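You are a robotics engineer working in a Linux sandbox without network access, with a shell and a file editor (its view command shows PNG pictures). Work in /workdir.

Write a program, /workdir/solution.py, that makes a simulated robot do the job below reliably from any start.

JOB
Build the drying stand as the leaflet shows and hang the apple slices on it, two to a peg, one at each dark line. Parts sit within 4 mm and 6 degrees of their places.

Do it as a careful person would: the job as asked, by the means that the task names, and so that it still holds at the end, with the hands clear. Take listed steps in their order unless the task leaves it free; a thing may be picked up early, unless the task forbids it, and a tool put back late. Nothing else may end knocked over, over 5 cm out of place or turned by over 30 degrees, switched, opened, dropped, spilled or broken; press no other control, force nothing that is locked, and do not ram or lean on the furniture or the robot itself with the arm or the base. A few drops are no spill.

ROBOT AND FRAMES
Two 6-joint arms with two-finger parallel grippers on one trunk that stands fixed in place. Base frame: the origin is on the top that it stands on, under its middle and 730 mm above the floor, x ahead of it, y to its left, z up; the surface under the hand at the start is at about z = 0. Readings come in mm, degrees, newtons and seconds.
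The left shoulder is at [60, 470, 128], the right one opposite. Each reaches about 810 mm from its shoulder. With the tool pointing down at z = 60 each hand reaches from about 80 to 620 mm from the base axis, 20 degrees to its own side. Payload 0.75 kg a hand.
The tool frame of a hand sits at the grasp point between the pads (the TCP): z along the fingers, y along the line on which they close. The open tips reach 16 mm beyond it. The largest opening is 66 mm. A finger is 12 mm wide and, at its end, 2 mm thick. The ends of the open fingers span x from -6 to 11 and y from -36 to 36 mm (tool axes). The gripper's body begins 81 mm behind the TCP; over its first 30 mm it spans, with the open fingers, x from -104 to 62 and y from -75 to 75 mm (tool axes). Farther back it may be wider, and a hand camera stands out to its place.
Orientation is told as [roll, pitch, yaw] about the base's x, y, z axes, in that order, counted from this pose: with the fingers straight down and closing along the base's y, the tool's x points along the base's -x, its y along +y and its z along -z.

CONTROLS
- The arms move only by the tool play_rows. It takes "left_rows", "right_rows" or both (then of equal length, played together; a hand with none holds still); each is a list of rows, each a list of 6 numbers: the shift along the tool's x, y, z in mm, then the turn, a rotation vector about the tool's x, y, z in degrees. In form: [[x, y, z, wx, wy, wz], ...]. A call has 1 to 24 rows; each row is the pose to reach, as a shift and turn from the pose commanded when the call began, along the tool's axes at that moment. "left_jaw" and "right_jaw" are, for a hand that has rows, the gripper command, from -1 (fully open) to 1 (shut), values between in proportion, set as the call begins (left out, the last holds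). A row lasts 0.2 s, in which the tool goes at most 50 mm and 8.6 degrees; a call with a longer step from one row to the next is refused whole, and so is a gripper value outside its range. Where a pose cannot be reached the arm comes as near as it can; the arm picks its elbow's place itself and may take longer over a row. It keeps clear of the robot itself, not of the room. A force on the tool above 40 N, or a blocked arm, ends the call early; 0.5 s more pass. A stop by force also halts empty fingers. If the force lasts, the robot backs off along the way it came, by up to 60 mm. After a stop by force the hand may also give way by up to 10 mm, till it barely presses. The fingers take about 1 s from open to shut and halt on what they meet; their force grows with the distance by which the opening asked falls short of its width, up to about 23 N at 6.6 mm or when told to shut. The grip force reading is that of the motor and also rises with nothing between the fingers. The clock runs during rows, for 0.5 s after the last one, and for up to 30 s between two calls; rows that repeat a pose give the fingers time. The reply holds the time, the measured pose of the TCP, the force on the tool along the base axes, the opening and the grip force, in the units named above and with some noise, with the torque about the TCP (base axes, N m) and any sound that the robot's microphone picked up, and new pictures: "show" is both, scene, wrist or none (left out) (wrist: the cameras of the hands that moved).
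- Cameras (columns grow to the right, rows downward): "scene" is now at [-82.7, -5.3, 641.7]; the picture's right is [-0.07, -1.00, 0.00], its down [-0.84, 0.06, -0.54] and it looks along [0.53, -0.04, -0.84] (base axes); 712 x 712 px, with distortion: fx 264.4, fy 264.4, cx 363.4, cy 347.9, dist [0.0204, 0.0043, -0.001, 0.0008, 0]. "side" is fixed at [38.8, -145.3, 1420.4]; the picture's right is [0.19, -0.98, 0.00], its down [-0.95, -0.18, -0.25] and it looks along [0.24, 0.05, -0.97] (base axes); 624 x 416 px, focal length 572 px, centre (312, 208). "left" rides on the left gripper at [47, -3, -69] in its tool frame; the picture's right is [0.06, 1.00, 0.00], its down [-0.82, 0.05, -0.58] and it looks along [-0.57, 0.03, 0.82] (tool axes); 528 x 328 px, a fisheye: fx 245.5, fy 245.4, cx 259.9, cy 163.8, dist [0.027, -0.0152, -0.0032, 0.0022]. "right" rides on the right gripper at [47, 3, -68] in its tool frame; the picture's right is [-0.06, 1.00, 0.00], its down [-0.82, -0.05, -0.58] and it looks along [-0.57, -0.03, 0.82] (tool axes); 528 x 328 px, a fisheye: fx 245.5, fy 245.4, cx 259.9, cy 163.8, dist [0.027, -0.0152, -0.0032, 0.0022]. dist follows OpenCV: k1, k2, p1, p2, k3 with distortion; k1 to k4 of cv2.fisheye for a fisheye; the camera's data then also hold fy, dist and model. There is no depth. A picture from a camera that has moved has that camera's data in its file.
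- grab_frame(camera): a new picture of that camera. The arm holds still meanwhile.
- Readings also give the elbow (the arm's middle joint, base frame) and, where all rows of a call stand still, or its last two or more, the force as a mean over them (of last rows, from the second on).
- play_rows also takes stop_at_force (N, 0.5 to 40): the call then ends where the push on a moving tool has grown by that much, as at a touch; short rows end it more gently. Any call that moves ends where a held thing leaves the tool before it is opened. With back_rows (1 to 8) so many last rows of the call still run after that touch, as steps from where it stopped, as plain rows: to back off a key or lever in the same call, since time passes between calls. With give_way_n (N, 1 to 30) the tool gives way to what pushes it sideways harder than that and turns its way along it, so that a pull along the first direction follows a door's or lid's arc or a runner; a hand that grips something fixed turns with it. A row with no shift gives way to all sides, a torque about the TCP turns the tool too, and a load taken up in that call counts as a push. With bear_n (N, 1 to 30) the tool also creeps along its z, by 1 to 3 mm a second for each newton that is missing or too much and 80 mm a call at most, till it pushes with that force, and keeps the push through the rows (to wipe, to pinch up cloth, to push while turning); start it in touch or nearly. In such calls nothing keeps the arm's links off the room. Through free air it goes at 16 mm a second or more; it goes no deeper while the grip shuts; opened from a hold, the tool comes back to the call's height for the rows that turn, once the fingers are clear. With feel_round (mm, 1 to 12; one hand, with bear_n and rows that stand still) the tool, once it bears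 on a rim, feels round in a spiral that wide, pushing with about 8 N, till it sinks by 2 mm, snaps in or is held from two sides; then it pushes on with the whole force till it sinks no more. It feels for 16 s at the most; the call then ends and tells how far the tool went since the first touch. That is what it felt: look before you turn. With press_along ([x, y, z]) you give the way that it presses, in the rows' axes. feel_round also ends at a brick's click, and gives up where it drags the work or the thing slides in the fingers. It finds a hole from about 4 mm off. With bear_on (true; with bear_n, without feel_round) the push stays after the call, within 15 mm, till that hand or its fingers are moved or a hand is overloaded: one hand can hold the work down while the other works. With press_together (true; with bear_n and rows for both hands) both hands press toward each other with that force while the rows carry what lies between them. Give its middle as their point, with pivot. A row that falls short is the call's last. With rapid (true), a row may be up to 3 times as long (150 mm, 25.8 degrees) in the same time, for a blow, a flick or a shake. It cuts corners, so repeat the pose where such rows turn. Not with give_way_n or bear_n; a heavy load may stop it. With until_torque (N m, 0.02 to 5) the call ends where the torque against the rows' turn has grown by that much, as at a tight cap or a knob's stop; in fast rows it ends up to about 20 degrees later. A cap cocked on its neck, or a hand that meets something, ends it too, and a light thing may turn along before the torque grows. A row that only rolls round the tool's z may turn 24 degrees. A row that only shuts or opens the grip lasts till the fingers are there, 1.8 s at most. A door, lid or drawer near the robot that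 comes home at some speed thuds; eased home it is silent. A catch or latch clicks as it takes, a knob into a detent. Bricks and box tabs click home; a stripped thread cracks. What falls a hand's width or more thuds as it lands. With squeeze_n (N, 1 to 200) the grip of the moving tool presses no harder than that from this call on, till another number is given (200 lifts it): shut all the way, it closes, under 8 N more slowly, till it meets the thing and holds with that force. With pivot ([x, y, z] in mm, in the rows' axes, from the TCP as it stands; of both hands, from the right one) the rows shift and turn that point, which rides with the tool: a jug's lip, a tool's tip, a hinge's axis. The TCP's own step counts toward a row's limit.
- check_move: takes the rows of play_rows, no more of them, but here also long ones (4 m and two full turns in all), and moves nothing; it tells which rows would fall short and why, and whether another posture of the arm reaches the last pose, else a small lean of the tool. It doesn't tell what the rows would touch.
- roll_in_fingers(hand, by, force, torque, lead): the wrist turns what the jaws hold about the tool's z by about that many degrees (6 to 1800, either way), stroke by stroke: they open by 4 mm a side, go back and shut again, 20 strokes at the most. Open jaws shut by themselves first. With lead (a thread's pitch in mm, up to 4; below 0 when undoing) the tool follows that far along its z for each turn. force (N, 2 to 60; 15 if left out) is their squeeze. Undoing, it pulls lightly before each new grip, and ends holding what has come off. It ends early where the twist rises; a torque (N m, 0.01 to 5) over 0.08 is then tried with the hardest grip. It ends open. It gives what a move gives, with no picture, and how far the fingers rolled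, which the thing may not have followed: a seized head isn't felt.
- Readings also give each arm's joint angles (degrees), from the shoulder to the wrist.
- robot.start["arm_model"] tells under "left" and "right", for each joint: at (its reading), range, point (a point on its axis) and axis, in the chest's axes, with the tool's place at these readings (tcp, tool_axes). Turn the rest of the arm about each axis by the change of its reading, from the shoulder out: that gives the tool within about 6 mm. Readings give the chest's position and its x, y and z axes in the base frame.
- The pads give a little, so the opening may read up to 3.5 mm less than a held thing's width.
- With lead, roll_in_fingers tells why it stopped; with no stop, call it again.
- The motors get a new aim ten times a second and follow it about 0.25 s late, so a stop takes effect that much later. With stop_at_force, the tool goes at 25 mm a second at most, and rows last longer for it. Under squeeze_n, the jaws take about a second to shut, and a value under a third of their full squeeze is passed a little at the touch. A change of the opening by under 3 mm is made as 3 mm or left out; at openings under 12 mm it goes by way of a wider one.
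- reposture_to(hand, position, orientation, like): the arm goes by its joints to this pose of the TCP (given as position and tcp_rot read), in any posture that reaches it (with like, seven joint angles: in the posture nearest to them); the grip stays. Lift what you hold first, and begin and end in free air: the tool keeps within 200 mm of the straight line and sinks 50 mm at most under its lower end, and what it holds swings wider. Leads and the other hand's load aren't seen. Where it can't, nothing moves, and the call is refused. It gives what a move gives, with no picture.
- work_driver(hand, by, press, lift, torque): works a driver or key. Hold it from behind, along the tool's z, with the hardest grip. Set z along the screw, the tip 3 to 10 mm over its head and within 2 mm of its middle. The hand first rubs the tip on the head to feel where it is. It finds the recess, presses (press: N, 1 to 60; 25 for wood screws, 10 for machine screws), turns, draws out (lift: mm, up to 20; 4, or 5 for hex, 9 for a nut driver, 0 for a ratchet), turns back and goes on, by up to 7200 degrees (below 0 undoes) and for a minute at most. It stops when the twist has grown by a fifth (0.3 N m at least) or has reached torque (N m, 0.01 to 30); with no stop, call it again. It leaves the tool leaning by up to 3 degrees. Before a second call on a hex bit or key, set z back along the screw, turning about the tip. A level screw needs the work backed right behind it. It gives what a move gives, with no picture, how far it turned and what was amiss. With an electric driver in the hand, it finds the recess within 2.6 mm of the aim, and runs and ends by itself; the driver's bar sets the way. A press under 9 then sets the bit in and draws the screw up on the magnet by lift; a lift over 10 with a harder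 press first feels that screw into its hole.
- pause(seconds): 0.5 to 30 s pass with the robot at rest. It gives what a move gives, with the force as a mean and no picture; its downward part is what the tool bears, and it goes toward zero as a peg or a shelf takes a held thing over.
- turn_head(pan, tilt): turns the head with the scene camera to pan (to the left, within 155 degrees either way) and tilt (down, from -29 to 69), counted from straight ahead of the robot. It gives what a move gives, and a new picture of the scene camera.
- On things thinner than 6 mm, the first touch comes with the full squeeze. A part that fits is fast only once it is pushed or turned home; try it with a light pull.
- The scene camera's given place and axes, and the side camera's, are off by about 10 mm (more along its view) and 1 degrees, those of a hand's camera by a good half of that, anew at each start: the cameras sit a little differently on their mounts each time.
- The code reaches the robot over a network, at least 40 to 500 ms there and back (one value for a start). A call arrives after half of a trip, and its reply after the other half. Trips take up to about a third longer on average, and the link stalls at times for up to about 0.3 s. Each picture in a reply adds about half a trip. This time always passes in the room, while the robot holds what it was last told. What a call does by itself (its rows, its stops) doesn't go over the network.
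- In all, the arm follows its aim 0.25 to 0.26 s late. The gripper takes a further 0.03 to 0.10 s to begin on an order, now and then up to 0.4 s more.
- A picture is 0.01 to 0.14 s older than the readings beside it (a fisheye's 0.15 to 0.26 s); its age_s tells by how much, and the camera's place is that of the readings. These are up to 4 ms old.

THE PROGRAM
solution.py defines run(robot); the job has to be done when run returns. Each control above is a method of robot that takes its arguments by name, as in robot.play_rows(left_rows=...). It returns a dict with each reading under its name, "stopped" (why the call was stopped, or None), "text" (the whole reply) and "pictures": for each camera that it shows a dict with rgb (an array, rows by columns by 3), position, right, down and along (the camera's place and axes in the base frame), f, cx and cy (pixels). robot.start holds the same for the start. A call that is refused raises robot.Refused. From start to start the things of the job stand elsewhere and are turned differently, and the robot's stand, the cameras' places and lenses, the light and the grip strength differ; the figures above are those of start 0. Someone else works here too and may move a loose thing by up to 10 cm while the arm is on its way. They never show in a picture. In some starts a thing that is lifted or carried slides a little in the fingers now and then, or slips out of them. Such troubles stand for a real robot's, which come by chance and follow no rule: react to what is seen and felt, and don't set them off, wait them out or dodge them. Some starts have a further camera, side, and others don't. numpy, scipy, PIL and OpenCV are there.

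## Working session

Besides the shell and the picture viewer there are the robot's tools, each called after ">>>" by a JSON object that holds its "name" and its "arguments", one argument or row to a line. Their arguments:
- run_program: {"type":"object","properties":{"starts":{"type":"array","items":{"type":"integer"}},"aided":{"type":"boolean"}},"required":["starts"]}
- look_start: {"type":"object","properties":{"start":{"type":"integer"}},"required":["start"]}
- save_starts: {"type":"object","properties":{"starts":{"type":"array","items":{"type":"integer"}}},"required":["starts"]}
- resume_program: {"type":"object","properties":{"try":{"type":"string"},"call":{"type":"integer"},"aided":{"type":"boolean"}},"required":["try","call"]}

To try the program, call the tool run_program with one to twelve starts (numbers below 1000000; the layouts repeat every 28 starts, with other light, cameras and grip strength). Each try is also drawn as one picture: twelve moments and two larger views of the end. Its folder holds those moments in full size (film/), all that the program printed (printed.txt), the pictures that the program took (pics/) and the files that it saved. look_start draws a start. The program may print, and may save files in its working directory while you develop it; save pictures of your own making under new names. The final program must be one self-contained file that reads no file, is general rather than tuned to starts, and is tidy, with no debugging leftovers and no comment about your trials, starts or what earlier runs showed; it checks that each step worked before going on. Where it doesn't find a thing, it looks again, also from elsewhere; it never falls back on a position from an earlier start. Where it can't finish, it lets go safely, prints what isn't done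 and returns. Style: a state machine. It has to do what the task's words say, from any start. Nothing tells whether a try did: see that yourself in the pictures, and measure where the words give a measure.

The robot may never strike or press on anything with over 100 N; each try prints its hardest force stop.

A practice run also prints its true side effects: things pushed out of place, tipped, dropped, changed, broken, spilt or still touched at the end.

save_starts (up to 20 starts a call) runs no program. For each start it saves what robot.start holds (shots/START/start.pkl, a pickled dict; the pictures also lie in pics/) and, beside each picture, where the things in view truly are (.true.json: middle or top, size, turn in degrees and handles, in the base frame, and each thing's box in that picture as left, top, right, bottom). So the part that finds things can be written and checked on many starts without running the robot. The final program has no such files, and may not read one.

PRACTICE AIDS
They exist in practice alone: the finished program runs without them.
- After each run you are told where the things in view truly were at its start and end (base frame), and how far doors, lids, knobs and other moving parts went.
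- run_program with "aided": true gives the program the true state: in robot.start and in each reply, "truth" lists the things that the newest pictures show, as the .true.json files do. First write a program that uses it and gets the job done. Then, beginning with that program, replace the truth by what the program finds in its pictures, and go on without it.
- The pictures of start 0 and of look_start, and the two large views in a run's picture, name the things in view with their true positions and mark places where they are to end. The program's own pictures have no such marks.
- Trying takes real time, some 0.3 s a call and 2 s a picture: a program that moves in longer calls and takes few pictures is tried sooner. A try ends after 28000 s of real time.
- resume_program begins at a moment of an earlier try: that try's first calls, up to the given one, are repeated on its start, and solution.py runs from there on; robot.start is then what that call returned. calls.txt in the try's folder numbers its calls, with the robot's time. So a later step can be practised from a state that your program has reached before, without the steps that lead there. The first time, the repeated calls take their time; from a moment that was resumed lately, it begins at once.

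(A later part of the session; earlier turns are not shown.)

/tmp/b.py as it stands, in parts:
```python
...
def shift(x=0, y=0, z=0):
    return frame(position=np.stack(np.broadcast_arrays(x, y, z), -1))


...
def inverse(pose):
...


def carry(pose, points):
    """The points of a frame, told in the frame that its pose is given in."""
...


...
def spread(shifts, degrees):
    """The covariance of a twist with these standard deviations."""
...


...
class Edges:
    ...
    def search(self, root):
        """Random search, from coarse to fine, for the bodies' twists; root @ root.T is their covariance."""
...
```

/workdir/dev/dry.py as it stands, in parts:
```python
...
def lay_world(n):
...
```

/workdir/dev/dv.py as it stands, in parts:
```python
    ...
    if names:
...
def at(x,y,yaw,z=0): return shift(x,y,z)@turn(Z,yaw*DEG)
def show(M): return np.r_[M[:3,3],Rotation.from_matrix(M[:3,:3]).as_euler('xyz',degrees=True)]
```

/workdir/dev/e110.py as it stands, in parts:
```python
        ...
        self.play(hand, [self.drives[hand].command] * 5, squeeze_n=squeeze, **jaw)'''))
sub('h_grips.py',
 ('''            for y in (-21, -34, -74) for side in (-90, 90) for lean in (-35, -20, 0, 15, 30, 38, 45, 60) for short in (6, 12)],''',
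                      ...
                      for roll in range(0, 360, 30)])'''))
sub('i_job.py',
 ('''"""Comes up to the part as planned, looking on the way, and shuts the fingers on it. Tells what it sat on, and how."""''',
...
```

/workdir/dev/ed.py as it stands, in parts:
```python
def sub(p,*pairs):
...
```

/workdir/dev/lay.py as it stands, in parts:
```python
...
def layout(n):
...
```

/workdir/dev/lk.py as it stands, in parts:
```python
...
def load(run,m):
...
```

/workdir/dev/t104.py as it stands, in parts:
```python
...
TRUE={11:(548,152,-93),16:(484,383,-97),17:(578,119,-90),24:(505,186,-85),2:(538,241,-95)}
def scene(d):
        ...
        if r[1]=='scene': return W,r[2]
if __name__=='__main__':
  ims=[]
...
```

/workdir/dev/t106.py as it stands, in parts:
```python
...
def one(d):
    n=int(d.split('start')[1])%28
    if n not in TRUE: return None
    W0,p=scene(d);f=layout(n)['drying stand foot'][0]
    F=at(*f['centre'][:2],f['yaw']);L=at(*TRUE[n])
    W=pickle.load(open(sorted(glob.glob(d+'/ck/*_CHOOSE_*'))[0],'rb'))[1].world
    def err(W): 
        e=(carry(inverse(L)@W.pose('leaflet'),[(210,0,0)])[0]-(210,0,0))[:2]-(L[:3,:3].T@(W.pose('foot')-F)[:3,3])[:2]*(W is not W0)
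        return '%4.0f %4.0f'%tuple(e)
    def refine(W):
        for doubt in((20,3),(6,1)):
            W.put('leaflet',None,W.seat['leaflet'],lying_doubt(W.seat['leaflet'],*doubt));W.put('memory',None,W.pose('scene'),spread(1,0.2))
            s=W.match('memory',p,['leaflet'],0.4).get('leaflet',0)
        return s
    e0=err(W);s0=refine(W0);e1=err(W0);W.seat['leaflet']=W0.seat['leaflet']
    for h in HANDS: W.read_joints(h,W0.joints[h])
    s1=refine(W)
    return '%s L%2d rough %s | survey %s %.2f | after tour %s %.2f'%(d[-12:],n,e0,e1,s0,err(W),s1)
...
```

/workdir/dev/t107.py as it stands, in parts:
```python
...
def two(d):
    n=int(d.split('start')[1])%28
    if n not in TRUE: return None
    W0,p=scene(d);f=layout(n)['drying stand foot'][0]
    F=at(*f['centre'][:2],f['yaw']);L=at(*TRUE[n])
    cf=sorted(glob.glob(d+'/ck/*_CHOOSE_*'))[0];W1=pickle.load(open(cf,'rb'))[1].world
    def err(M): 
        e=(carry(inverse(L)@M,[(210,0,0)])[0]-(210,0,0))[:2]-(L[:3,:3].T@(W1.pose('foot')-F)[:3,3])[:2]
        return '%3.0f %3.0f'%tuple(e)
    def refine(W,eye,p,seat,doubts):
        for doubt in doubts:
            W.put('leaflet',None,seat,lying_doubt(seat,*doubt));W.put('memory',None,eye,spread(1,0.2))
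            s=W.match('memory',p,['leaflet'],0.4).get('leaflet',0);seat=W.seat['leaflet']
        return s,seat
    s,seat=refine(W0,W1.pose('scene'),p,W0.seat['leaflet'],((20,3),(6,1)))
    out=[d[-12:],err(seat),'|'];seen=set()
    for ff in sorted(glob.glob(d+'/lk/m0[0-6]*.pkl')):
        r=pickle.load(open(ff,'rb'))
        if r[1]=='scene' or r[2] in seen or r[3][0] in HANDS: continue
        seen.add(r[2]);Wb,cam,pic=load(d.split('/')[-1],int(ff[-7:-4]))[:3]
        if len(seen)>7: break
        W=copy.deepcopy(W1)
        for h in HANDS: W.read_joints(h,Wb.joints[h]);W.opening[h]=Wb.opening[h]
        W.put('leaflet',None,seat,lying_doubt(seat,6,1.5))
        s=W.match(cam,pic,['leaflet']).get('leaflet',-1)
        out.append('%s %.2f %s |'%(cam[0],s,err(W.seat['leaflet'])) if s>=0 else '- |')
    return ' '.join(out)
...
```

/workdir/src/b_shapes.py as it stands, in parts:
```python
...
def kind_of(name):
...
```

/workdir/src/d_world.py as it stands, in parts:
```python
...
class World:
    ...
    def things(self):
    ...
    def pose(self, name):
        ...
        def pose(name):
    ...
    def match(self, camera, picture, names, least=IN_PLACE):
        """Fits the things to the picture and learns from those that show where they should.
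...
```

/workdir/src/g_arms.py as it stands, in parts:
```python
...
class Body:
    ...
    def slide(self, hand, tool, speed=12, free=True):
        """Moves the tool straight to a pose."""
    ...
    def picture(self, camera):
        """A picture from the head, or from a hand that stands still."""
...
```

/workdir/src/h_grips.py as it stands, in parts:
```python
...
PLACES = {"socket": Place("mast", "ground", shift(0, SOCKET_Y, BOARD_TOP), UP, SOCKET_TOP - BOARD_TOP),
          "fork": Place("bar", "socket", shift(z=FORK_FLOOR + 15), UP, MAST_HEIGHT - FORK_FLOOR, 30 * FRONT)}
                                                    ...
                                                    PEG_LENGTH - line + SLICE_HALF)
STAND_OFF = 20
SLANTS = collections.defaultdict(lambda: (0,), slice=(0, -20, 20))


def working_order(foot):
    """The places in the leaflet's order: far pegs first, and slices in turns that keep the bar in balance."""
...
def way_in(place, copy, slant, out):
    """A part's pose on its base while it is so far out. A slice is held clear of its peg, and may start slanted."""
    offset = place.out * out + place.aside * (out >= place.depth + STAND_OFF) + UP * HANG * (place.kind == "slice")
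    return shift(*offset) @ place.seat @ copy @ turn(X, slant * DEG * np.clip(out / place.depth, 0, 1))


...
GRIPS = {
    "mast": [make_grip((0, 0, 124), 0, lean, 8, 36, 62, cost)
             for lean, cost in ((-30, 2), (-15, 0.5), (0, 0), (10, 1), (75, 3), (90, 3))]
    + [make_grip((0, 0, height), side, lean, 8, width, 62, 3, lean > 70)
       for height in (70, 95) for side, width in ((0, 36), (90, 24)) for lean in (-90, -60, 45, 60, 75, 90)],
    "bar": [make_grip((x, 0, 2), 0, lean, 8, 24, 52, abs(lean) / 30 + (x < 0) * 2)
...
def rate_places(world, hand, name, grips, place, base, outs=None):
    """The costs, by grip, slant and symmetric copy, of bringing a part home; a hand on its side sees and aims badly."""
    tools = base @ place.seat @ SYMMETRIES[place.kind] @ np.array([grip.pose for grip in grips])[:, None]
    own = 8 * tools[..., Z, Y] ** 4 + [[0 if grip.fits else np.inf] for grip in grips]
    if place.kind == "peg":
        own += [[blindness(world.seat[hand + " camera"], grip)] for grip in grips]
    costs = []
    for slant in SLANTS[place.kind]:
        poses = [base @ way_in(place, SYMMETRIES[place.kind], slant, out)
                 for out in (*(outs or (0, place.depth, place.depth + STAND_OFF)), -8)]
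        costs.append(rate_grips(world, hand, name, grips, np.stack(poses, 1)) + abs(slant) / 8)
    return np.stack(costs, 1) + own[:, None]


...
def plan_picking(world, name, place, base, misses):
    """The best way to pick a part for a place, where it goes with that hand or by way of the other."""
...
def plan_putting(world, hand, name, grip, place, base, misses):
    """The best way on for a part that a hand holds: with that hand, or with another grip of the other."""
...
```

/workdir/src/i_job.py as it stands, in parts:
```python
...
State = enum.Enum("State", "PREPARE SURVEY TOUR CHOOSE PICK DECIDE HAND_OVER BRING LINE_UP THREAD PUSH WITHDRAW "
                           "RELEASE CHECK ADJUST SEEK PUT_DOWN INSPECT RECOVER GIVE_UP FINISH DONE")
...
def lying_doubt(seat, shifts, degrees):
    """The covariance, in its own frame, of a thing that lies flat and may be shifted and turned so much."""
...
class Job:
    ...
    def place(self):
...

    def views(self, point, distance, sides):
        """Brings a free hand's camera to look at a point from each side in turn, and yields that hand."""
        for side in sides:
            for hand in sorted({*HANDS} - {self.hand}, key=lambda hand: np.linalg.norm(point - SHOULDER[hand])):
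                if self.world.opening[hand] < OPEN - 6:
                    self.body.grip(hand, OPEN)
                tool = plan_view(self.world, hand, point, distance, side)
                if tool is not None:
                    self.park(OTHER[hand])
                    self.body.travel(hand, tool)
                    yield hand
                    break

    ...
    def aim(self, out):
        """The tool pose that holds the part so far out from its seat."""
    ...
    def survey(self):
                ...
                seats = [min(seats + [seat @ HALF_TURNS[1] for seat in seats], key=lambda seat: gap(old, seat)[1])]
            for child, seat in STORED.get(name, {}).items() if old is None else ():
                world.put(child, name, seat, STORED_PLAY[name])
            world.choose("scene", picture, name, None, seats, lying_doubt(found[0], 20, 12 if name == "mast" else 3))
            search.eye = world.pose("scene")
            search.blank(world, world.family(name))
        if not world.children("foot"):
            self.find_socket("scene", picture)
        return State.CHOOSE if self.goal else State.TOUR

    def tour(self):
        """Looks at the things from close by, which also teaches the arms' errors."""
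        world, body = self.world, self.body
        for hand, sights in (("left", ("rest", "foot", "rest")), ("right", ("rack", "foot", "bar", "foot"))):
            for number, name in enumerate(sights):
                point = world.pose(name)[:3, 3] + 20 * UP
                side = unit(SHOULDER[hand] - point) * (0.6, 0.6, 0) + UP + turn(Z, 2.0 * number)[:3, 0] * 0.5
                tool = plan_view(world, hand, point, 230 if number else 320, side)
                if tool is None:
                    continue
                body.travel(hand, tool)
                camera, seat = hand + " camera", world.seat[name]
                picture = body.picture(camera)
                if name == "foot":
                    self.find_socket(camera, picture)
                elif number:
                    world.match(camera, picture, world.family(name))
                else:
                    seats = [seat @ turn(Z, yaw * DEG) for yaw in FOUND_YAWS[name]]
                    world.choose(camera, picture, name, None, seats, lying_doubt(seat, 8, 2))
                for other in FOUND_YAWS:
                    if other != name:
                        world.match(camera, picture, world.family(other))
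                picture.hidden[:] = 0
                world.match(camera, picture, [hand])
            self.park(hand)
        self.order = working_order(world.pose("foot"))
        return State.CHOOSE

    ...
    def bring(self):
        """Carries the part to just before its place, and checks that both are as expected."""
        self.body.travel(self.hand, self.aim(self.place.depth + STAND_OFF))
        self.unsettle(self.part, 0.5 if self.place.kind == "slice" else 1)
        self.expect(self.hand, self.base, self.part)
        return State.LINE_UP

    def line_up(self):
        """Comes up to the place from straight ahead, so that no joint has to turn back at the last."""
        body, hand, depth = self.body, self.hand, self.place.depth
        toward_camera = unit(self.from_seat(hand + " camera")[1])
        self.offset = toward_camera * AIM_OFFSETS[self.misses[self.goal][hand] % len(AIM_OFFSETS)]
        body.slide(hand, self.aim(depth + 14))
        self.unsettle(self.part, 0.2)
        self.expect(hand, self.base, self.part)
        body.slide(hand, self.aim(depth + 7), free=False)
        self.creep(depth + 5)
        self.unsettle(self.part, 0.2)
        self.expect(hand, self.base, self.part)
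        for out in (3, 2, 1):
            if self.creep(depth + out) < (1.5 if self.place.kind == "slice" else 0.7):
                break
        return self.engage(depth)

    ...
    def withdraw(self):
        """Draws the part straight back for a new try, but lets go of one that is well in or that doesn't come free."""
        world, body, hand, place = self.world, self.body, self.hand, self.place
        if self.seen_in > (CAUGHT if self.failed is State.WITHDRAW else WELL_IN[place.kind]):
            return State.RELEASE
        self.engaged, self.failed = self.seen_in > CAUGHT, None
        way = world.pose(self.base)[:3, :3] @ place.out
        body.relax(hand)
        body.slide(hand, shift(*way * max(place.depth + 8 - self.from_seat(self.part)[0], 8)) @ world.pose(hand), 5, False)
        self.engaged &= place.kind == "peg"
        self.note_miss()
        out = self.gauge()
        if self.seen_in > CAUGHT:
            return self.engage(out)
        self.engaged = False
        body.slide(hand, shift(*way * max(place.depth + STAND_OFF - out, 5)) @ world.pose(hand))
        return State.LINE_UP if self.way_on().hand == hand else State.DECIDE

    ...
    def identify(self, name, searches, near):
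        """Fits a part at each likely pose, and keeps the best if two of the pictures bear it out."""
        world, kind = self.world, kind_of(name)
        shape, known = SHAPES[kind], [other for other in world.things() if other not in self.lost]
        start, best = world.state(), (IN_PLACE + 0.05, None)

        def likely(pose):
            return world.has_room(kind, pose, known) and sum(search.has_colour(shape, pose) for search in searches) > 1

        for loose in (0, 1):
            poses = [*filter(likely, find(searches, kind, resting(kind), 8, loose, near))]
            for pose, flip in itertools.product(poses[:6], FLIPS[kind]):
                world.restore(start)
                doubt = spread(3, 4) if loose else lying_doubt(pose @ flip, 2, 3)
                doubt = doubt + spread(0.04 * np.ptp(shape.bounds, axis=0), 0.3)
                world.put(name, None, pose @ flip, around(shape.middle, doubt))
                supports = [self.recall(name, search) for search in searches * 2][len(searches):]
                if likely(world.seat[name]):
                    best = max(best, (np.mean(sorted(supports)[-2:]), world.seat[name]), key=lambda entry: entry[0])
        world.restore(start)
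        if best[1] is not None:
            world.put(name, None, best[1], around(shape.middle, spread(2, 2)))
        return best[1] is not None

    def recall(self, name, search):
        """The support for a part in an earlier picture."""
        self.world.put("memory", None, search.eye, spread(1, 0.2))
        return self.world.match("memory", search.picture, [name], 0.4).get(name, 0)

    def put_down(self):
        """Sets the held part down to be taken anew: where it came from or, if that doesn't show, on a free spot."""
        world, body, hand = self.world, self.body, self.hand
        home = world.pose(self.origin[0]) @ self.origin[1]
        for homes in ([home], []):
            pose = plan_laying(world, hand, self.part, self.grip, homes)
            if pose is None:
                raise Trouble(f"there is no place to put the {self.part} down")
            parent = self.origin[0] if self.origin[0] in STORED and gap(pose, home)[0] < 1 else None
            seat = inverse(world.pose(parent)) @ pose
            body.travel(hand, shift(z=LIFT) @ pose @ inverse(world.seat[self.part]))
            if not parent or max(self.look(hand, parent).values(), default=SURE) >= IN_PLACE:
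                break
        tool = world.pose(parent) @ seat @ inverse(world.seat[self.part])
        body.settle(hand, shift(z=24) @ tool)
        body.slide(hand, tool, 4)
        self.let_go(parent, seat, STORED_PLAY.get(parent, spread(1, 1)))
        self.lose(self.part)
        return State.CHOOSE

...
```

```bash
cd /workdir/dev; cat > t108.py <<'E'
from t106 import *
def two(d):
    n=int(d.split('start')[1])%28
    W0,p=scene(d);f=layout(n)['drying stand foot'][0]
    F=at(*f['centre'][:2],f['yaw']);L=at(*TRUE[n]) if n in TRUE else None
    cf=sorted(glob.glob(d+'/ck/*_CHOOSE_*'))[0];W1=pickle.load(open(cf,'rb'))[1].world
    def err(M): 
        if L is None: return '%4.0f %4.0f %4.0f'%(*carry(M,[(210,-96,0)])[0,:2],show(M)[5])
        e=(carry(inverse(L)@M,[(210,0,0)])[0]-(210,0,0))[:2]-(L[:3,:3].T@(W1.pose('foot')-F)[:3,3])[:2]
        return 'E%3.0f %3.0f'%tuple(e)
    def refine(W,cam,p,seat,doubt):
        W.put('leaflet',None,seat,lying_doubt(seat,doubt,doubt/6));W.put('memory',None,W.pose(cam),spread(1,0.2))
        s=W.match('memory',p,['leaflet'],0.4).get('leaflet',-1)
        return s,W.seat['leaflet']
    out=[d[-12:],'L%2d'%n,err(W0.seat['leaflet']),'|']
    s,seat=refine(W0,'scene',p,W0.seat['leaflet'],20)
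    out+=['%.2f'%s,err(seat),'|'];last={}
    for ff in sorted(glob.glob(d+'/lk/m0[0-7]*.pkl')):
        r=pickle.load(open(ff,'rb'))
        if r[1]=='scene': continue
        if r[3][0] in HANDS and r[2] in last: last[r[2]][1]=int(ff[-7:-4])
        elif r[3][0] not in HANDS: last.setdefault(r[2],[r[3][0],None])
    for first,m in last.values():
        if m is None or first!='foot': continue
        W,cam,pic=load(d.split('/')[-1],m)[:3]
        s,seat=refine(W,cam,pic,seat,10)
        out.append('%s %.2f %s |'%(cam[0],s,err(seat)) if s>=0 else '- |')
    return n,' '.join(out)
R=[two(d) for d in sorted(glob.glob('/workdir/runs/03[235]_start*'))]
for n,r in sorted(R): print(r)
E
python t108.py
```

```text
032_start112 L 0  544   24  -88 | 0.99  534   22  -88 | l 1.00  536   23  -89 | - | - | r 0.94  534   14  -89 | r 0.93  530   14  -89 |
033_start112 L 0  542   25  -88 | 0.99  534   21  -89 | l 1.00  537   22  -89 | - | - | r 0.94  534   11  -89 | r 0.91  530   12  -89 |
033_start113 L 1  583   -6  -89 | 1.00  597   -8  -89 | l 1.00  593   -8  -89 | l 1.00  599  -14  -87 | - | r 1.00  598  -11  -89 | r 0.86  598  -12  -89 |
033_start114 L 2 E-10  29 | 0.94 E  7   8 | l 1.00 E  7   3 | - | r 0.93 E -0   3 | r 0.88 E -2   5 | r 0.95 E -4   3 |
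033_start115 L 3  491   34  -93 | 0.90  479   24  -92 | l 1.00  477   24  -92 | - | - | r 0.86  469   34  -92 | r 0.93  469   34  -92 |
033_start116 L 4  502   20  -83 | 0.95  509   15  -82 | l 1.00  507   15  -83 | - | r 0.90  509   13  -83 | r 0.94  509   13  -83 | r 0.93  508   15  -83 |
033_start117 L 5  496  -64  -89 | 0.98  497  -69  -89 | l 1.00  495  -67  -88 | - | - | r 0.95  494  -65  -88 | r 0.90  491  -62  -89 |
033_start118 L 6  566 -182  -98 | 1.00  573 -182  -98 | l 1.00  568 -181  -98 | l 0.95  569 -177  -98 | r 0.91  566 -177  -98 | r 1.00  568 -179  -98 | r 1.00  568 -179  -98 |
033_start119 L 7  511   -8  -95 | 0.97  515  -11  -95 | l 0.95  514    7  -96 | - | r 0.94  513   -3  -95 | r 0.90  515   -2  -95 | r 0.90  513   -2  -95 |
035_start120 L 8  600  -11  -92 | 0.98  598  -19  -92 | l 1.00  597  -21  -90 | - | - | r 0.97  592  -13  -92 | r 0.97  590  -13  -92 |
/032_start93 L 9  584  -35  -91 | 1.00  589  -35  -92 | l 0.98  589  -34  -92 | l 1.00  593  -40  -90 | - | r 1.00  592  -36  -92 | r 0.87  590  -38  -92 |
035_start121 L 9  587  -31  -91 | 1.00  596  -36  -92 | l 1.00  596  -17  -91 | - | - | r 1.00  595  -19  -91 | r 0.94  591  -35  -91 |
/032_start94 L10  568  -34  -93 | 1.00  567  -34  -94 | l 1.00  568  -34  -94 | l 1.00  571  -32  -94 | r 0.98  568  -29  -94 | r 1.00  569  -29  -94 | r 0.90  568  -32  -94 |
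035_start122 L10  571  -43  -94 | 1.00  563  -45  -94 | l 1.00  563  -45  -94 | l 1.00  565  -39  -95 | r 0.98  562  -38  -95 | r 1.00  568  -38  -94 | r 0.89  569  -36  -94 |
035_start123 L11 E  7   5 | 1.00 E  3  -7 | l 0.97 E-11  -6 | l 0.96 E  7  -3 | r 0.86 E  3  -2 | r 0.97 E -1   1 | r 0.91 E -3  -0 |
035_start124 L12  478  -87  -87 | 0.98  471  -84  -87 | l 0.98  469  -91  -87 | - | - | r 1.00  471  -91  -87 | r 0.93  470  -93  -87 |
035_start125 L13  549 -140  -89 | 1.00  540 -138  -89 | l 1.00  541 -134  -87 | l 0.97  543 -134  -87 | r 0.93  539 -133  -87 | r 0.94  534 -139  -88 | r 0.96  532 -140  -88 |
035_start126 L14  625  -22  -94 | 0.99  612  -34  -93 | l 1.00  607  -34  -93 | l 0.97  608  -39  -93 | - | r 1.00  609  -40  -92 | r 0.90  608  -39  -92 |
/032_start99 L15  585  -27  -90 | 1.00  589  -24  -91 | l 1.00  578  -23  -92 | - | - | r 0.97  584  -31  -91 | r 0.96  582  -29  -91 |
035_start127 L15  579  -31  -90 | 1.00  578  -28  -91 | l 1.00  572  -27  -92 | - | - | r 0.95  583  -31  -91 | r 0.92  582  -28  -91 |
032_start100 L16 E-12   5 | 0.92 E-10   2 | l 1.00 E-15   3 | - | - | r 0.78 E -2   7 | r 0.88 E -7   4 |
035_start128 L16 E-37  11 | 0.92 E-21   3 | l 1.00 E-21   1 | - | - | r 0.85 E -5   2 | r 0.87 E -4  20 |
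032_start101 L17 E-17  12 | 0.97 E-10   7 | l 1.00 E -5   4 | l 0.86 E -3   3 | - | r 0.89 E -5   4 | r 0.88 E -4   3 |
035_start129 L17 E -8   2 | 0.89 E -5   1 | l 1.00 E  0   0 | - | - | r 0.98 E -2   2 | r 0.84 E -2   3 |
032_start102 L18  606 -119  -92 | 1.00  607 -126  -92 | l 1.00  605 -126  -92 | l 0.91  604 -124  -92 | - | r 1.00  605 -124  -92 | r 0.97  605 -128  -92 |
035_start130 L18  605 -138  -91 | 1.00  616 -141  -92 | l 1.00  613 -142  -91 | l 0.97  606 -137  -92 | - | r 0.98  606 -127  -92 | r 0.95  607 -133  -92 |
032_start103 L19  540   36  -96 | 0.92  533   26  -96 | l 1.00  531   26  -96 | - | r 0.93  526   32  -96 | r 0.91  530   30  -96 | r 0.78  525   31  -96 |
035_start131 L19  556   17  -94 | 0.92  540   12  -95 | l 1.00  530   13  -95 | l 1.00  535   28  -95 | r 0.80  527   25  -96 | r 0.85  529   24  -96 | r 0.83  527   26  -96 |
032_start104 L20  574  -68  -91 | 1.00  558  -63  -92 | l 1.00  557  -62  -92 | l 0.91  563  -67  -92 | r 1.00  572  -67  -92 | r 1.00  567  -66  -92 | r 0.89  565  -67  -92 |
032_start105 L21  578  -35  -98 | 0.93  571  -42  -97 | l 1.00  568  -40  -98 | l 0.97  571  -47  -97 | - | r 1.00  571  -46  -98 | r 0.87  570  -46  -97 |
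032_start106 L22  650  -59  -87 | 0.98  610  -50  -88 | l 0.98  598  -50  -87 | - | - | r 0.89  596  -49  -87 | r 1.00  595  -49  -87 |
032_start107 L23  655 -157  -87 | 0.97  629 -163  -86 | l 1.00  620 -162  -87 | l 0.96  623 -174  -87 | r 0.92  626 -169  -86 | r 1.00  624 -171  -86 | r 1.00  623 -171  -86 |
033_start108 L24 E -6  18 | 0.96 E-10  14 | l 0.98 E -4  10 | - | r 0.91 E -2   6 | r 0.90 E -2   3 | r 0.94 E -5   1 |
033_start109 L25  544    4  -97 | 0.95  545   -3  -98 | l 1.00  546   -2  -99 | - | r 0.88  549    5  -99 | r 0.96  561    5  -97 |
033_start110 L26  584  -37  -96 | 0.91  574  -45  -96 | l 1.00  571  -43  -97 | - | - | r 0.84  579  -41  -96 | r 0.95  574  -41  -96 |
033_start111 L27  480   -8  -85 | 0.98  488   -3  -85 | l 1.00  488   -4  -85 | l 0.85  488   -3  -84 | r 0.97  485   -2  -85 | r 1.00  482   -1  -85 | r 0.97  478  -10  -85 |
```

```bash
cd /workdir; rm -rf src_ctx12; cp -r src src_ctx12
cd dev; cat ed.py; cat > e50.py <<'E'
from ed import sub
sub('h_grips.py',
('''STAND_OFF = 20
SLANTS = collections.defaultdict(lambda: (0,), slice=(0, -20, 20))
''','''SLANTS = collections.defaultdict(lambda: (0,), slice=(0, -20, 20))
# How far before its place a part first stops, by its slant; it slants only where room is short.
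STAND_OFF = {0: 20, -20: 9, 20: 9}
'''),
('out >= place.depth + STAND_OFF)','out >= place.depth + STAND_OFF[0])'),
('place.depth + STAND_OFF)), -8)]','place.depth + STAND_OFF[slant])), -8)]'))
sub('i_job.py',
('self.aim(self.place.depth + STAND_OFF))','self.aim(self.place.depth + STAND_OFF[self.plan.slant]))'),
('body.slide(hand, self.aim(depth + 14))','body.slide(hand, self.aim(depth + min(STAND_OFF[self.plan.slant], 14)))'),
('max(place.depth + STAND_OFF - out, 5)','max(place.depth + STAND_OFF[self.plan.slant] - out, 5)'))
E
PYTHONPATH=. python e50.py
cat > t109.py <<'E'
from dry import *
from t104 import TRUE
import multiprocessing
def est(n):
    d={0:'033_start112',15:'035_start127',26:'033_start110',11:'035_start123',24:'033_start108'}[n]
    M={0:(531,13,-89),15:(582,-29,-91),26:(576,-41,-96)}
    if n in TRUE: return at(*TRUE[n])
    return at(*M[n])@shift(-210+3,96)
def one(a):
    n,dx=a
    W=lay_world(n);W.put('leaflet',None,est(n)@shift(dx),spread(1,1));filled={'ground':'foot'};out=[]
    for i,k in enumerate(working_order(W.pose('foot'))):
        p=PLACES[k];names=[m for m in W.things() if kind_of(m)==p.kind and m not in filled.values()]
        names.sort(key=lambda m:np.linalg.norm(W.pose(m)[:3,3]-SHOULDER['right']));m=names[0]
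        if 'peg 1' in k or 'peg 2' in k or k in('hole 1','hole 2'):
            pl=plan_picking(W,m,p,W.pose(filled[p.on]),collections.Counter())
            pp=plan_putting(W,pl.hand,m,pl.grip,p,W.pose(filled[p.on]),collections.Counter())
            out.append('%s %s%s%+d g%s %.1f |'%(k[0]+k[-1],pl.hand[0].upper(),'>'*(pp.hand!=pl.hand),pp.slant,[g is pl.grip for g in GRIPS[p.kind]].index(True),pl.cost))
        W.put(m,filled[p.on],p.seat,spread(1,1));filled[k]=m
    return '%2d %+3d '%(n,dx)+' '.join(out)
if __name__=='__main__':
    with multiprocessing.Pool(2) as P:
        for r in P.imap(one,[(n,dx) for n in (11,24,0,15,26) for dx in (-4,0,5,10,15)]): print(r)
E
time OMP_NUM_THREADS=1 python t109.py
```

```text
def sub(p,*pairs):
    p='/workdir/src/'+p if '/' not in p else p
    s=open(p).read()
    for a,b in pairs:
        if isinstance(a,tuple): a=s[s.index(a[0]):s.index(a[1],s.index(a[0])) if a[1] else None]
        assert s.count(a)==1,(p,a,s.count(a))
        s=s.replace(a,b)
    open(p,'w').write(s)
11  -4 h1 R+0 g52 11.2 | h2 R+0 g42 8.4 | i1 R+20 g1 3.0 | i2 R+0 g1 0.2 | o1 R-20 g1 3.0 | o2 R+0 g1 0.1 |
11  +0 h1 R+0 g52 11.2 | h2 R+0 g42 8.4 | i1 R+20 g1 3.0 | i2 R+0 g1 0.2 | o1 R-20 g1 3.0 | o2 R+0 g1 0.1 |
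11  +5 h1 R+0 g52 11.2 | h2 R+0 g42 8.4 | i1 R+20 g1 3.0 | i2 R+0 g1 0.2 | o1 R-20 g1 3.0 | o2 R+0 g1 0.1 |
11 +10 h1 R+0 g52 11.2 | h2 R+0 g42 8.4 | i1 R+20 g1 3.0 | i2 R+0 g1 0.2 | o1 R+20 g1 3.3 | o2 R+0 g1 0.1 |
11 +15 h1 R+0 g52 11.9 | h2 R+0 g42 8.4 | i1 R+20 g1 3.0 | i2 R+0 g1 0.2 | o1 R+20 g1 4.2 | o2 R+0 g1 0.1 |
24  -4 h1 L>+0 g72 16.6 | h2 R+0 g40 12.5 | i1 R-20 g1 3.3 | i2 R+0 g1 0.3 | o1 R+20 g1 3.6 | o2 R+0 g1 0.2 |
24  +0 h1 L>+0 g72 16.6 | h2 R+0 g40 12.5 | i1 R-20 g1 3.3 | i2 R+0 g1 0.3 | o1 R+20 g1 3.6 | o2 R+0 g1 0.2 |
24  +5 h1 L>+0 g72 16.6 | h2 R+0 g40 12.5 | i1 R-20 g1 3.3 | i2 R+0 g1 0.3 | o1 R+20 g1 3.6 | o2 R+0 g1 0.2 |
24 +10 h1 L>+0 g72 17.3 | h2 R+0 g40 12.5 | i1 R-20 g1 3.3 | i2 R+0 g1 0.3 | o1 R+20 g1 3.6 | o2 R+0 g1 0.2 |
24 +15 h1 L>+0 g72 17.3 | h2 R+0 g40 12.5 | i1 R-20 g1 3.3 | i2 R+0 g1 0.3 | o1 R+20 g1 3.6 | o2 R+0 g1 0.2 |
 0  -4 h1 L>+0 g72 28.7 | h2 R+0 g52 13.8 | i1 R+20 g1 4.4 | i2 R-20 g1 3.1 | o1 R+20 g2 10.1 | o2 R+0 g1 4.7 |
 0  +0 h1 L>+0 g72 28.7 | h2 R+0 g52 13.8 | i1 R+20 g1 4.4 | i2 R-20 g1 3.1 | o1 R+20 g2 10.1 | o2 R+0 g1 4.7 |
 0  +5 h1 L>+0 g72 28.7 | h2 R+0 g52 13.8 | i1 R+20 g1 4.4 | i2 R-20 g1 3.1 | o1 R+20 g2 10.1 | o2 R+0 g1 4.7 |
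 0 +10 h1 L>+0 g72 28.7 | h2 R+0 g52 13.8 | i1 R+20 g1 4.4 | i2 R-20 g1 3.1 | o1 R+20 g2 10.1 | o2 R+0 g1 4.7 |
 0 +15 h1 L>+0 g72 28.7 | h2 R+0 g52 13.8 | i1 R+20 g1 4.4 | i2 R-20 g1 3.1 | o1 R+20 g2 10.1 | o2 R+0 g1 4.7 |
15  -4 h1 L>+0 g84 23.2 | h2 R+0 g53 17.9 | i1 R+20 g1 5.4 | i2 R+0 g1 1.9 | o1 R+20 g1 8.9 | o2 R+0 g1 1.9 |
15  +0 h1 L>+0 g84 23.2 | h2 R+0 g53 17.9 | i1 R+20 g1 5.4 | i2 R+0 g1 1.9 | o1 R+20 g1 8.9 | o2 R+0 g1 1.9 |
15  +5 h1 L>+0 g84 23.2 | h2 R+0 g53 17.9 | i1 R+20 g1 5.4 | i2 R+0 g1 1.9 | o1 R+20 g1 8.9 | o2 R+0 g1 1.9 |
15 +10 h1 L>+0 g84 23.2 | h2 R+0 g53 17.9 | i1 R+20 g1 5.4 | i2 R+0 g1 1.9 | o1 R+20 g1 8.9 | o2 R+0 g1 1.9 |
15 +15 h1 L>+0 g84 23.2 | h2 R+0 g53 17.9 | i1 R+20 g1 5.4 | i2 R+0 g1 1.9 | o1 R+20 g1 8.9 | o2 R+0 g1 1.9 |
26  -4 h1 R+0 g40 18.4 | h2 R+0 g42 11.0 | i1 R+20 g1 3.8 | i2 R+0 g1 1.2 | o1 R+20 g1 4.1 | o2 R+0 g1 1.2 |
26  +0 h1 R+0 g40 18.4 | h2 R+0 g42 11.0 | i1 R+20 g1 3.8 | i2 R+0 g1 1.2 | o1 R+20 g1 4.1 | o2 R+0 g1 1.2 |
26  +5 h1 R+0 g40 18.4 | h2 R+0 g42 11.0 | i1 R+20 g1 3.8 | i2 R+0 g1 1.2 | o1 R+20 g1 4.1 | o2 R+0 g1 1.2 |
26 +10 h1 R+0 g40 18.4 | h2 R+0 g42 11.0 | i1 R+20 g1 3.8 | i2 R+0 g1 1.2 | o1 R+20 g1 4.1 | o2 R+0 g1 1.2 |
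26 +15 h1 R+0 g40 18.4 | h2 R+0 g42 11.0 | i1 R+20 g1 3.8 | i2 R+0 g1 1.2 | o1 R+20 g1 4.1 | o2 R+0 g1 1.2 |
real	1m7.156s
user	2m3.114s
sys	0m0.789s
```

```bash
cd /workdir/dev; cat > e51.py <<'E'
from ed import sub
sub('h_grips.py',
('STAND_OFF = {0: 20, -20: 9, 20: 9}','STAND_OFF = {0: 20, -20: 14, 20: 14}'))
sub('i_job.py',
('body.slide(hand, self.aim(depth + min(STAND_OFF[self.plan.slant], 14)))','body.slide(hand, self.aim(depth + 14))'),
('''    def views(self, point, distance, sides):''','''    def fit_leaflet(self, camera, picture, doubt):
        """Fits the leaflet, whose shape is known too roughly for the cameras to learn from it."""
        seat = self.world.seat["leaflet"]
        self.world.put("leaflet", None, seat, lying_doubt(seat, doubt, doubt / 6))
        self.recall("leaflet", picture, self.world.pose(camera))

    def recall(self, name, picture, eye):
        """The support for a thing in a picture that was taken from this pose."""
        self.world.put("memory", None, eye, spread(1, 0.2))
        return self.world.match("memory", picture, [name], 0.4).get(name, 0)

    def views(self, point, distance, sides):'''),
(('''    def recall(self, name, search):''','''    def put_down(self):'''),''),
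('[self.recall(name, search) for search in searches * 2]','[self.recall(name, search.picture, search.eye) for search in searches * 2]'),
('''        return State.CHOOSE if self.goal else State.TOUR
''','''        if self.goal:
            return State.CHOOSE
        self.fit_leaflet("scene", picture, 20)
        return State.TOUR
'''),
('''                picture.hidden[:] = 0
''','''                self.fit_leaflet(camera, picture, 10)
                picture.hidden[:] = 0
'''))
E
PYTHONPATH=. python e51.py; sed -i 's/for dx in (-4,0,5,10,15)/for dx in (-4,4,8,12)/' t109.py; time OMP_NUM_THREADS=1 python t109.py
```

```text
11  -4 h1 R+0 g52 11.2 | h2 R+0 g42 8.4 | i1 R+20 g1 2.9 | i2 R+0 g1 0.2 | o1 R-20 g1 2.8 | o2 R+0 g1 0.1 |
11  +4 h1 R+0 g52 11.2 | h2 R+0 g42 8.4 | i1 R+20 g1 2.9 | i2 R+0 g1 0.2 | o1 R-20 g1 2.8 | o2 R+0 g1 0.1 |
11  +8 h1 R+0 g52 11.2 | h2 R+0 g42 8.4 | i1 R+20 g1 2.9 | i2 R+0 g1 0.2 | o1 R-20 g1 2.9 | o2 R+0 g1 0.1 |
11 +12 h1 R+0 g52 11.2 | h2 R+0 g42 8.4 | i1 R+20 g1 2.9 | i2 R+0 g1 0.2 | o1 R-20 g1 3.5 | o2 R+0 g1 0.1 |
24  -4 h1 L>+0 g72 16.6 | h2 R+0 g40 12.5 | i1 R-20 g1 3.1 | i2 R+0 g1 0.3 | o1 R+20 g1 3.4 | o2 R+0 g1 0.2 |
24  +4 h1 L>+0 g72 16.6 | h2 R+0 g40 12.5 | i1 R-20 g1 3.1 | i2 R+0 g1 0.3 | o1 R+20 g1 3.4 | o2 R+0 g1 0.2 |
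24  +8 h1 L>+0 g72 17.3 | h2 R+0 g40 12.5 | i1 R-20 g1 3.1 | i2 R+0 g1 0.3 | o1 R+20 g1 3.4 | o2 R+0 g1 0.2 |
24 +12 h1 L>+0 g72 17.3 | h2 R+0 g40 12.5 | i1 R-20 g1 3.1 | i2 R+0 g1 0.3 | o1 R+20 g1 3.4 | o2 R+0 g1 0.2 |
 0  -4 h1 L>+0 g72 28.7 | h2 R+0 g52 13.8 | i1 R+20 g1 4.8 | i2 R+20 g1 3.1 | o1 R+20 g2 9.5 | o2 R+0 g1 4.7 |
 0  +4 h1 L>+0 g72 28.7 | h2 R+0 g52 13.8 | i1 R+20 g1 4.8 | i2 R+20 g1 3.1 | o1 R+20 g2 9.5 | o2 R+0 g1 4.7 |
 0  +8 h1 L>+0 g72 28.7 | h2 R+0 g52 13.8 | i1 R+20 g1 4.8 | i2 R+20 g1 3.1 | o1 R+20 g2 9.5 | o2 R+0 g1 4.7 |
 0 +12 h1 L>+0 g72 28.7 | h2 R+0 g52 13.8 | i1 R+20 g1 4.8 | i2 R+20 g1 3.1 | o1 R+20 g2 9.5 | o2 R+0 g1 4.7 |
15  -4 h1 L>+0 g84 23.2 | h2 R+0 g53 17.9 | i1 R+20 g1 5.6 | i2 R+0 g1 1.9 | o1 R+20 g2 8.5 | o2 R+0 g1 1.9 |
15  +4 h1 L>+0 g84 23.2 | h2 R+0 g53 17.9 | i1 R+20 g1 5.6 | i2 R+0 g1 1.9 | o1 R+20 g2 8.5 | o2 R+0 g1 1.9 |
15  +8 h1 L>+0 g84 23.2 | h2 R+0 g53 17.9 | i1 R+20 g1 5.6 | i2 R+0 g1 1.9 | o1 R+20 g2 8.5 | o2 R+0 g1 1.9 |
15 +12 h1 L>+0 g84 23.2 | h2 R+0 g53 17.9 | i1 R+20 g1 5.6 | i2 R+0 g1 1.9 | o1 R+20 g2 8.5 | o2 R+0 g1 1.9 |
26  -4 h1 R+0 g40 18.4 | h2 R+0 g42 11.0 | i1 R+20 g1 3.8 | i2 R+0 g1 1.2 | o1 R+20 g1 3.9 | o2 R+0 g1 1.2 |
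26  +4 h1 R+0 g40 18.4 | h2 R+0 g42 11.0 | i1 R+20 g1 3.8 | i2 R+0 g1 1.2 | o1 R+20 g1 3.9 | o2 R+0 g1 1.2 |
26  +8 h1 R+0 g40 18.4 | h2 R+0 g42 11.0 | i1 R+20 g1 3.8 | i2 R+0 g1 1.2 | o1 R+20 g1 3.9 | o2 R+0 g1 1.2 |
26 +12 h1 R+0 g40 18.4 | h2 R+0 g42 11.0 | i1 R+20 g1 3.8 | i2 R+0 g1 1.2 | o1 R+20 g1 3.9 | o2 R+0 g1 1.2 |
real	0m57.020s
user	1m46.082s
sys	0m0.587s
```

```bash
cd /workdir; grep -v 'moved' runs/035_start122/log.txt | sed -n '/PICK.*socket/,/PICK.*fork/p' | cut -c1-150 | head -120
```

```text
== c22 t57 real49 PICK None socket None
   m65 c26 r mast:1.00
   m66 c28 r mast:1.00
   m67 c35 r mast:1.00
== c35 t81 real68 DECIDE mast socket right
== c35 t81 real68 BRING mast socket right
   m68 c40 r foot:0.81
   m69 c40 r mast:1.00
== c40 t101 real88 LINE_UP mast socket right
   m70 c42 r foot:0.80
   m71 c42 r mast:1.00
   m72 c45 r foot:0.59
   m73 c45 r foot:0.59
   m74 c45 r foot:0.59
   m75 c45 r mast:0.99
== c47 t110 real97 PUSH mast socket right
push [-0.4 -0.4 33.7  0.3 -0.1  0.1]
   m76 c49 r foot:0.63
   m77 c49 r foot:0.65
   m78 c49 r foot:0.63
   m79 c49 r mast:0.99
     [-3.1  1.7 30.1  0.  -0.3  1.7] [-0.9, -2.2, 5.9]
   m80 c53 r foot:0.54
   m81 c53 r foot:0.55
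   m82 c53 r foot:0.50
   m83 c53 r mast:0.99
Trouble in PUSH: the foot is not where it should be
== c53 t129 real116 RECOVER mast socket right
== c57 t135 real120 WITHDRAW mast socket right
   m84 c60 r foot:0.68
   m85 c60 r foot:0.68
   m86 c60 r foot:0.63
   m87 c60 r mast:1.00
     [-3.4  0.7 45.  -0.1 -0.5  0.4] [-0.1, 0.2, -4.5]
== c61 t142 real127 LINE_UP mast socket right
   m88 c63 r foot:0.93
   m89 c63 r mast:1.00
   m90 c66 r foot:0.53
   m91 c66 r foot:0.57
   m92 c66 r foot:0.54
   m93 c66 r mast:0.99
Trouble in LINE_UP: the foot is not where it should be
== c66 t148 real135 RECOVER mast socket right
   m94 c74 r mast:0.99
== c74 t168 real151 SURVEY mast socket right
   m95 c75 s foot:1.00
   m96 c75 s rack:0.92 s0:0.75 s1:0.78 s2:0.75 s3:0.72 s4:0.87 s5:0.74 s6:0.73 s7:0.77
   m97 c75 s rest:0.87 p0:0.83 p1:0.88 p2:0.91 p3:0.94
   m98 c75 s bar:0.92
   m99 c75 s foot:1.00
   m100 c75 s foot:0.82
== c75 t168 real154 CHOOSE mast socket right
== c75 t168 real154 DECIDE mast socket right
== c75 t168 real155 BRING mast socket right
   m101 c78 r foot:0.86
   m102 c78 r mast:1.00
== c78 t180 real166 LINE_UP mast socket right
   m103 c80 r foot:0.87
   m104 c80 r mast:1.00
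   m105 c83 r foot:0.66
   m106 c83 r foot:0.67
   m107 c83 r foot:0.66
   m108 c83 r mast:1.00
== c84 t188 real176 PUSH mast socket right
push [-0.6  0.3 35.5 -0.4  0.   0.4]
   m109 c86 r foot:0.24
   m110 c86 r foot:0.24
   m111 c86 r foot:0.24
   m112 c86 r mast:0.99
Trouble in PUSH: the foot is not where it should be
== c86 t191 real181 RECOVER mast socket right
== c90 t197 real187 WITHDRAW mast socket right
   m113 c93 r foot:0.69
   m114 c93 r foot:0.72
   m115 c93 r foot:0.69
   m116 c93 r mast:0.98
     [-3.5  0.4 38.8 -0.3  0.   1. ] [0.0, -0.3, -3.7]
== c94 t203 real194 LINE_UP mast socket right
   m117 c96 r foot:0.55
   m118 c96 r foot:0.50
   m119 c96 r foot:0.47
   m120 c96 r mast:1.00
Trouble in LINE_UP: the foot is not where it should be
== c96 t206 real198 RECOVER mast socket right
   m121 c104 r mast:0.99
== c104 t225 real214 SURVEY mast socket right
   m122 c105 s foot:1.00
   m123 c105 s rack:0.95 s0:0.77 s1:0.76 s2:0.77 s3:0.75 s4:0.87 s5:0.77 s6:0.74 s7:0.83
   m124 c105 s rest:0.87 p0:0.83 p1:0.85 p2:0.91 p3:0.94
   m125 c105 s bar:0.92
   m126 c105 s foot:1.00
   m127 c105 s foot:0.82
== c105 t225 real219 CHOOSE mast socket right
== c105 t225 real219 DECIDE mast socket right
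== c105 t225 real219 BRING mast socket right
   m128 c108 r foot:0.86
   m129 c108 r mast:0.99
== c108 t237 real231 LINE_UP mast socket right
   m130 c110 r foot:0.83
   m131 c110 r mast:0.99
   m132 c113 r foot:0.79
   m133 c113 r mast:1.00
== c114 t245 real238 PUSH mast socket right
push [ 0.1  2.  36.7  0.1  0.1  0.2]
   m134 c116 r foot:0.61
   m135 c116 r foot:0.73
   m136 c116 r foot:0.73
   m137 c116 r mast:0.99
     [-3.4  2.1 30.4 -0.7  0.1  2.4] [-2.8, -0.7, 7.8]
   m138 c120 r foot:0.64
   m139 c120 r foot:0.64
   m140 c120 r foot:0.64
   m141 c120 r mast:0.99
     [-2.3 -0.8 19.2 -0.9 -0.3  0.5] [2.3, 1.7, -2.7]
== c120 t261 real256 PUSH mast socket right
push [-2.3 -0.8 19.2 -0.9 -0.3  0.5]
   m142 c122 r foot:0.62
   m143 c122 r foot:0.66
   m144 c122 r foot:0.65
   m145 c122 r mast:0.97
```

```bash
cd /workdir/dev; python lk.py 035_start122 1.3 2 83 83r 93 112 2>&1 | tail -3
```

```text
(no output)
```

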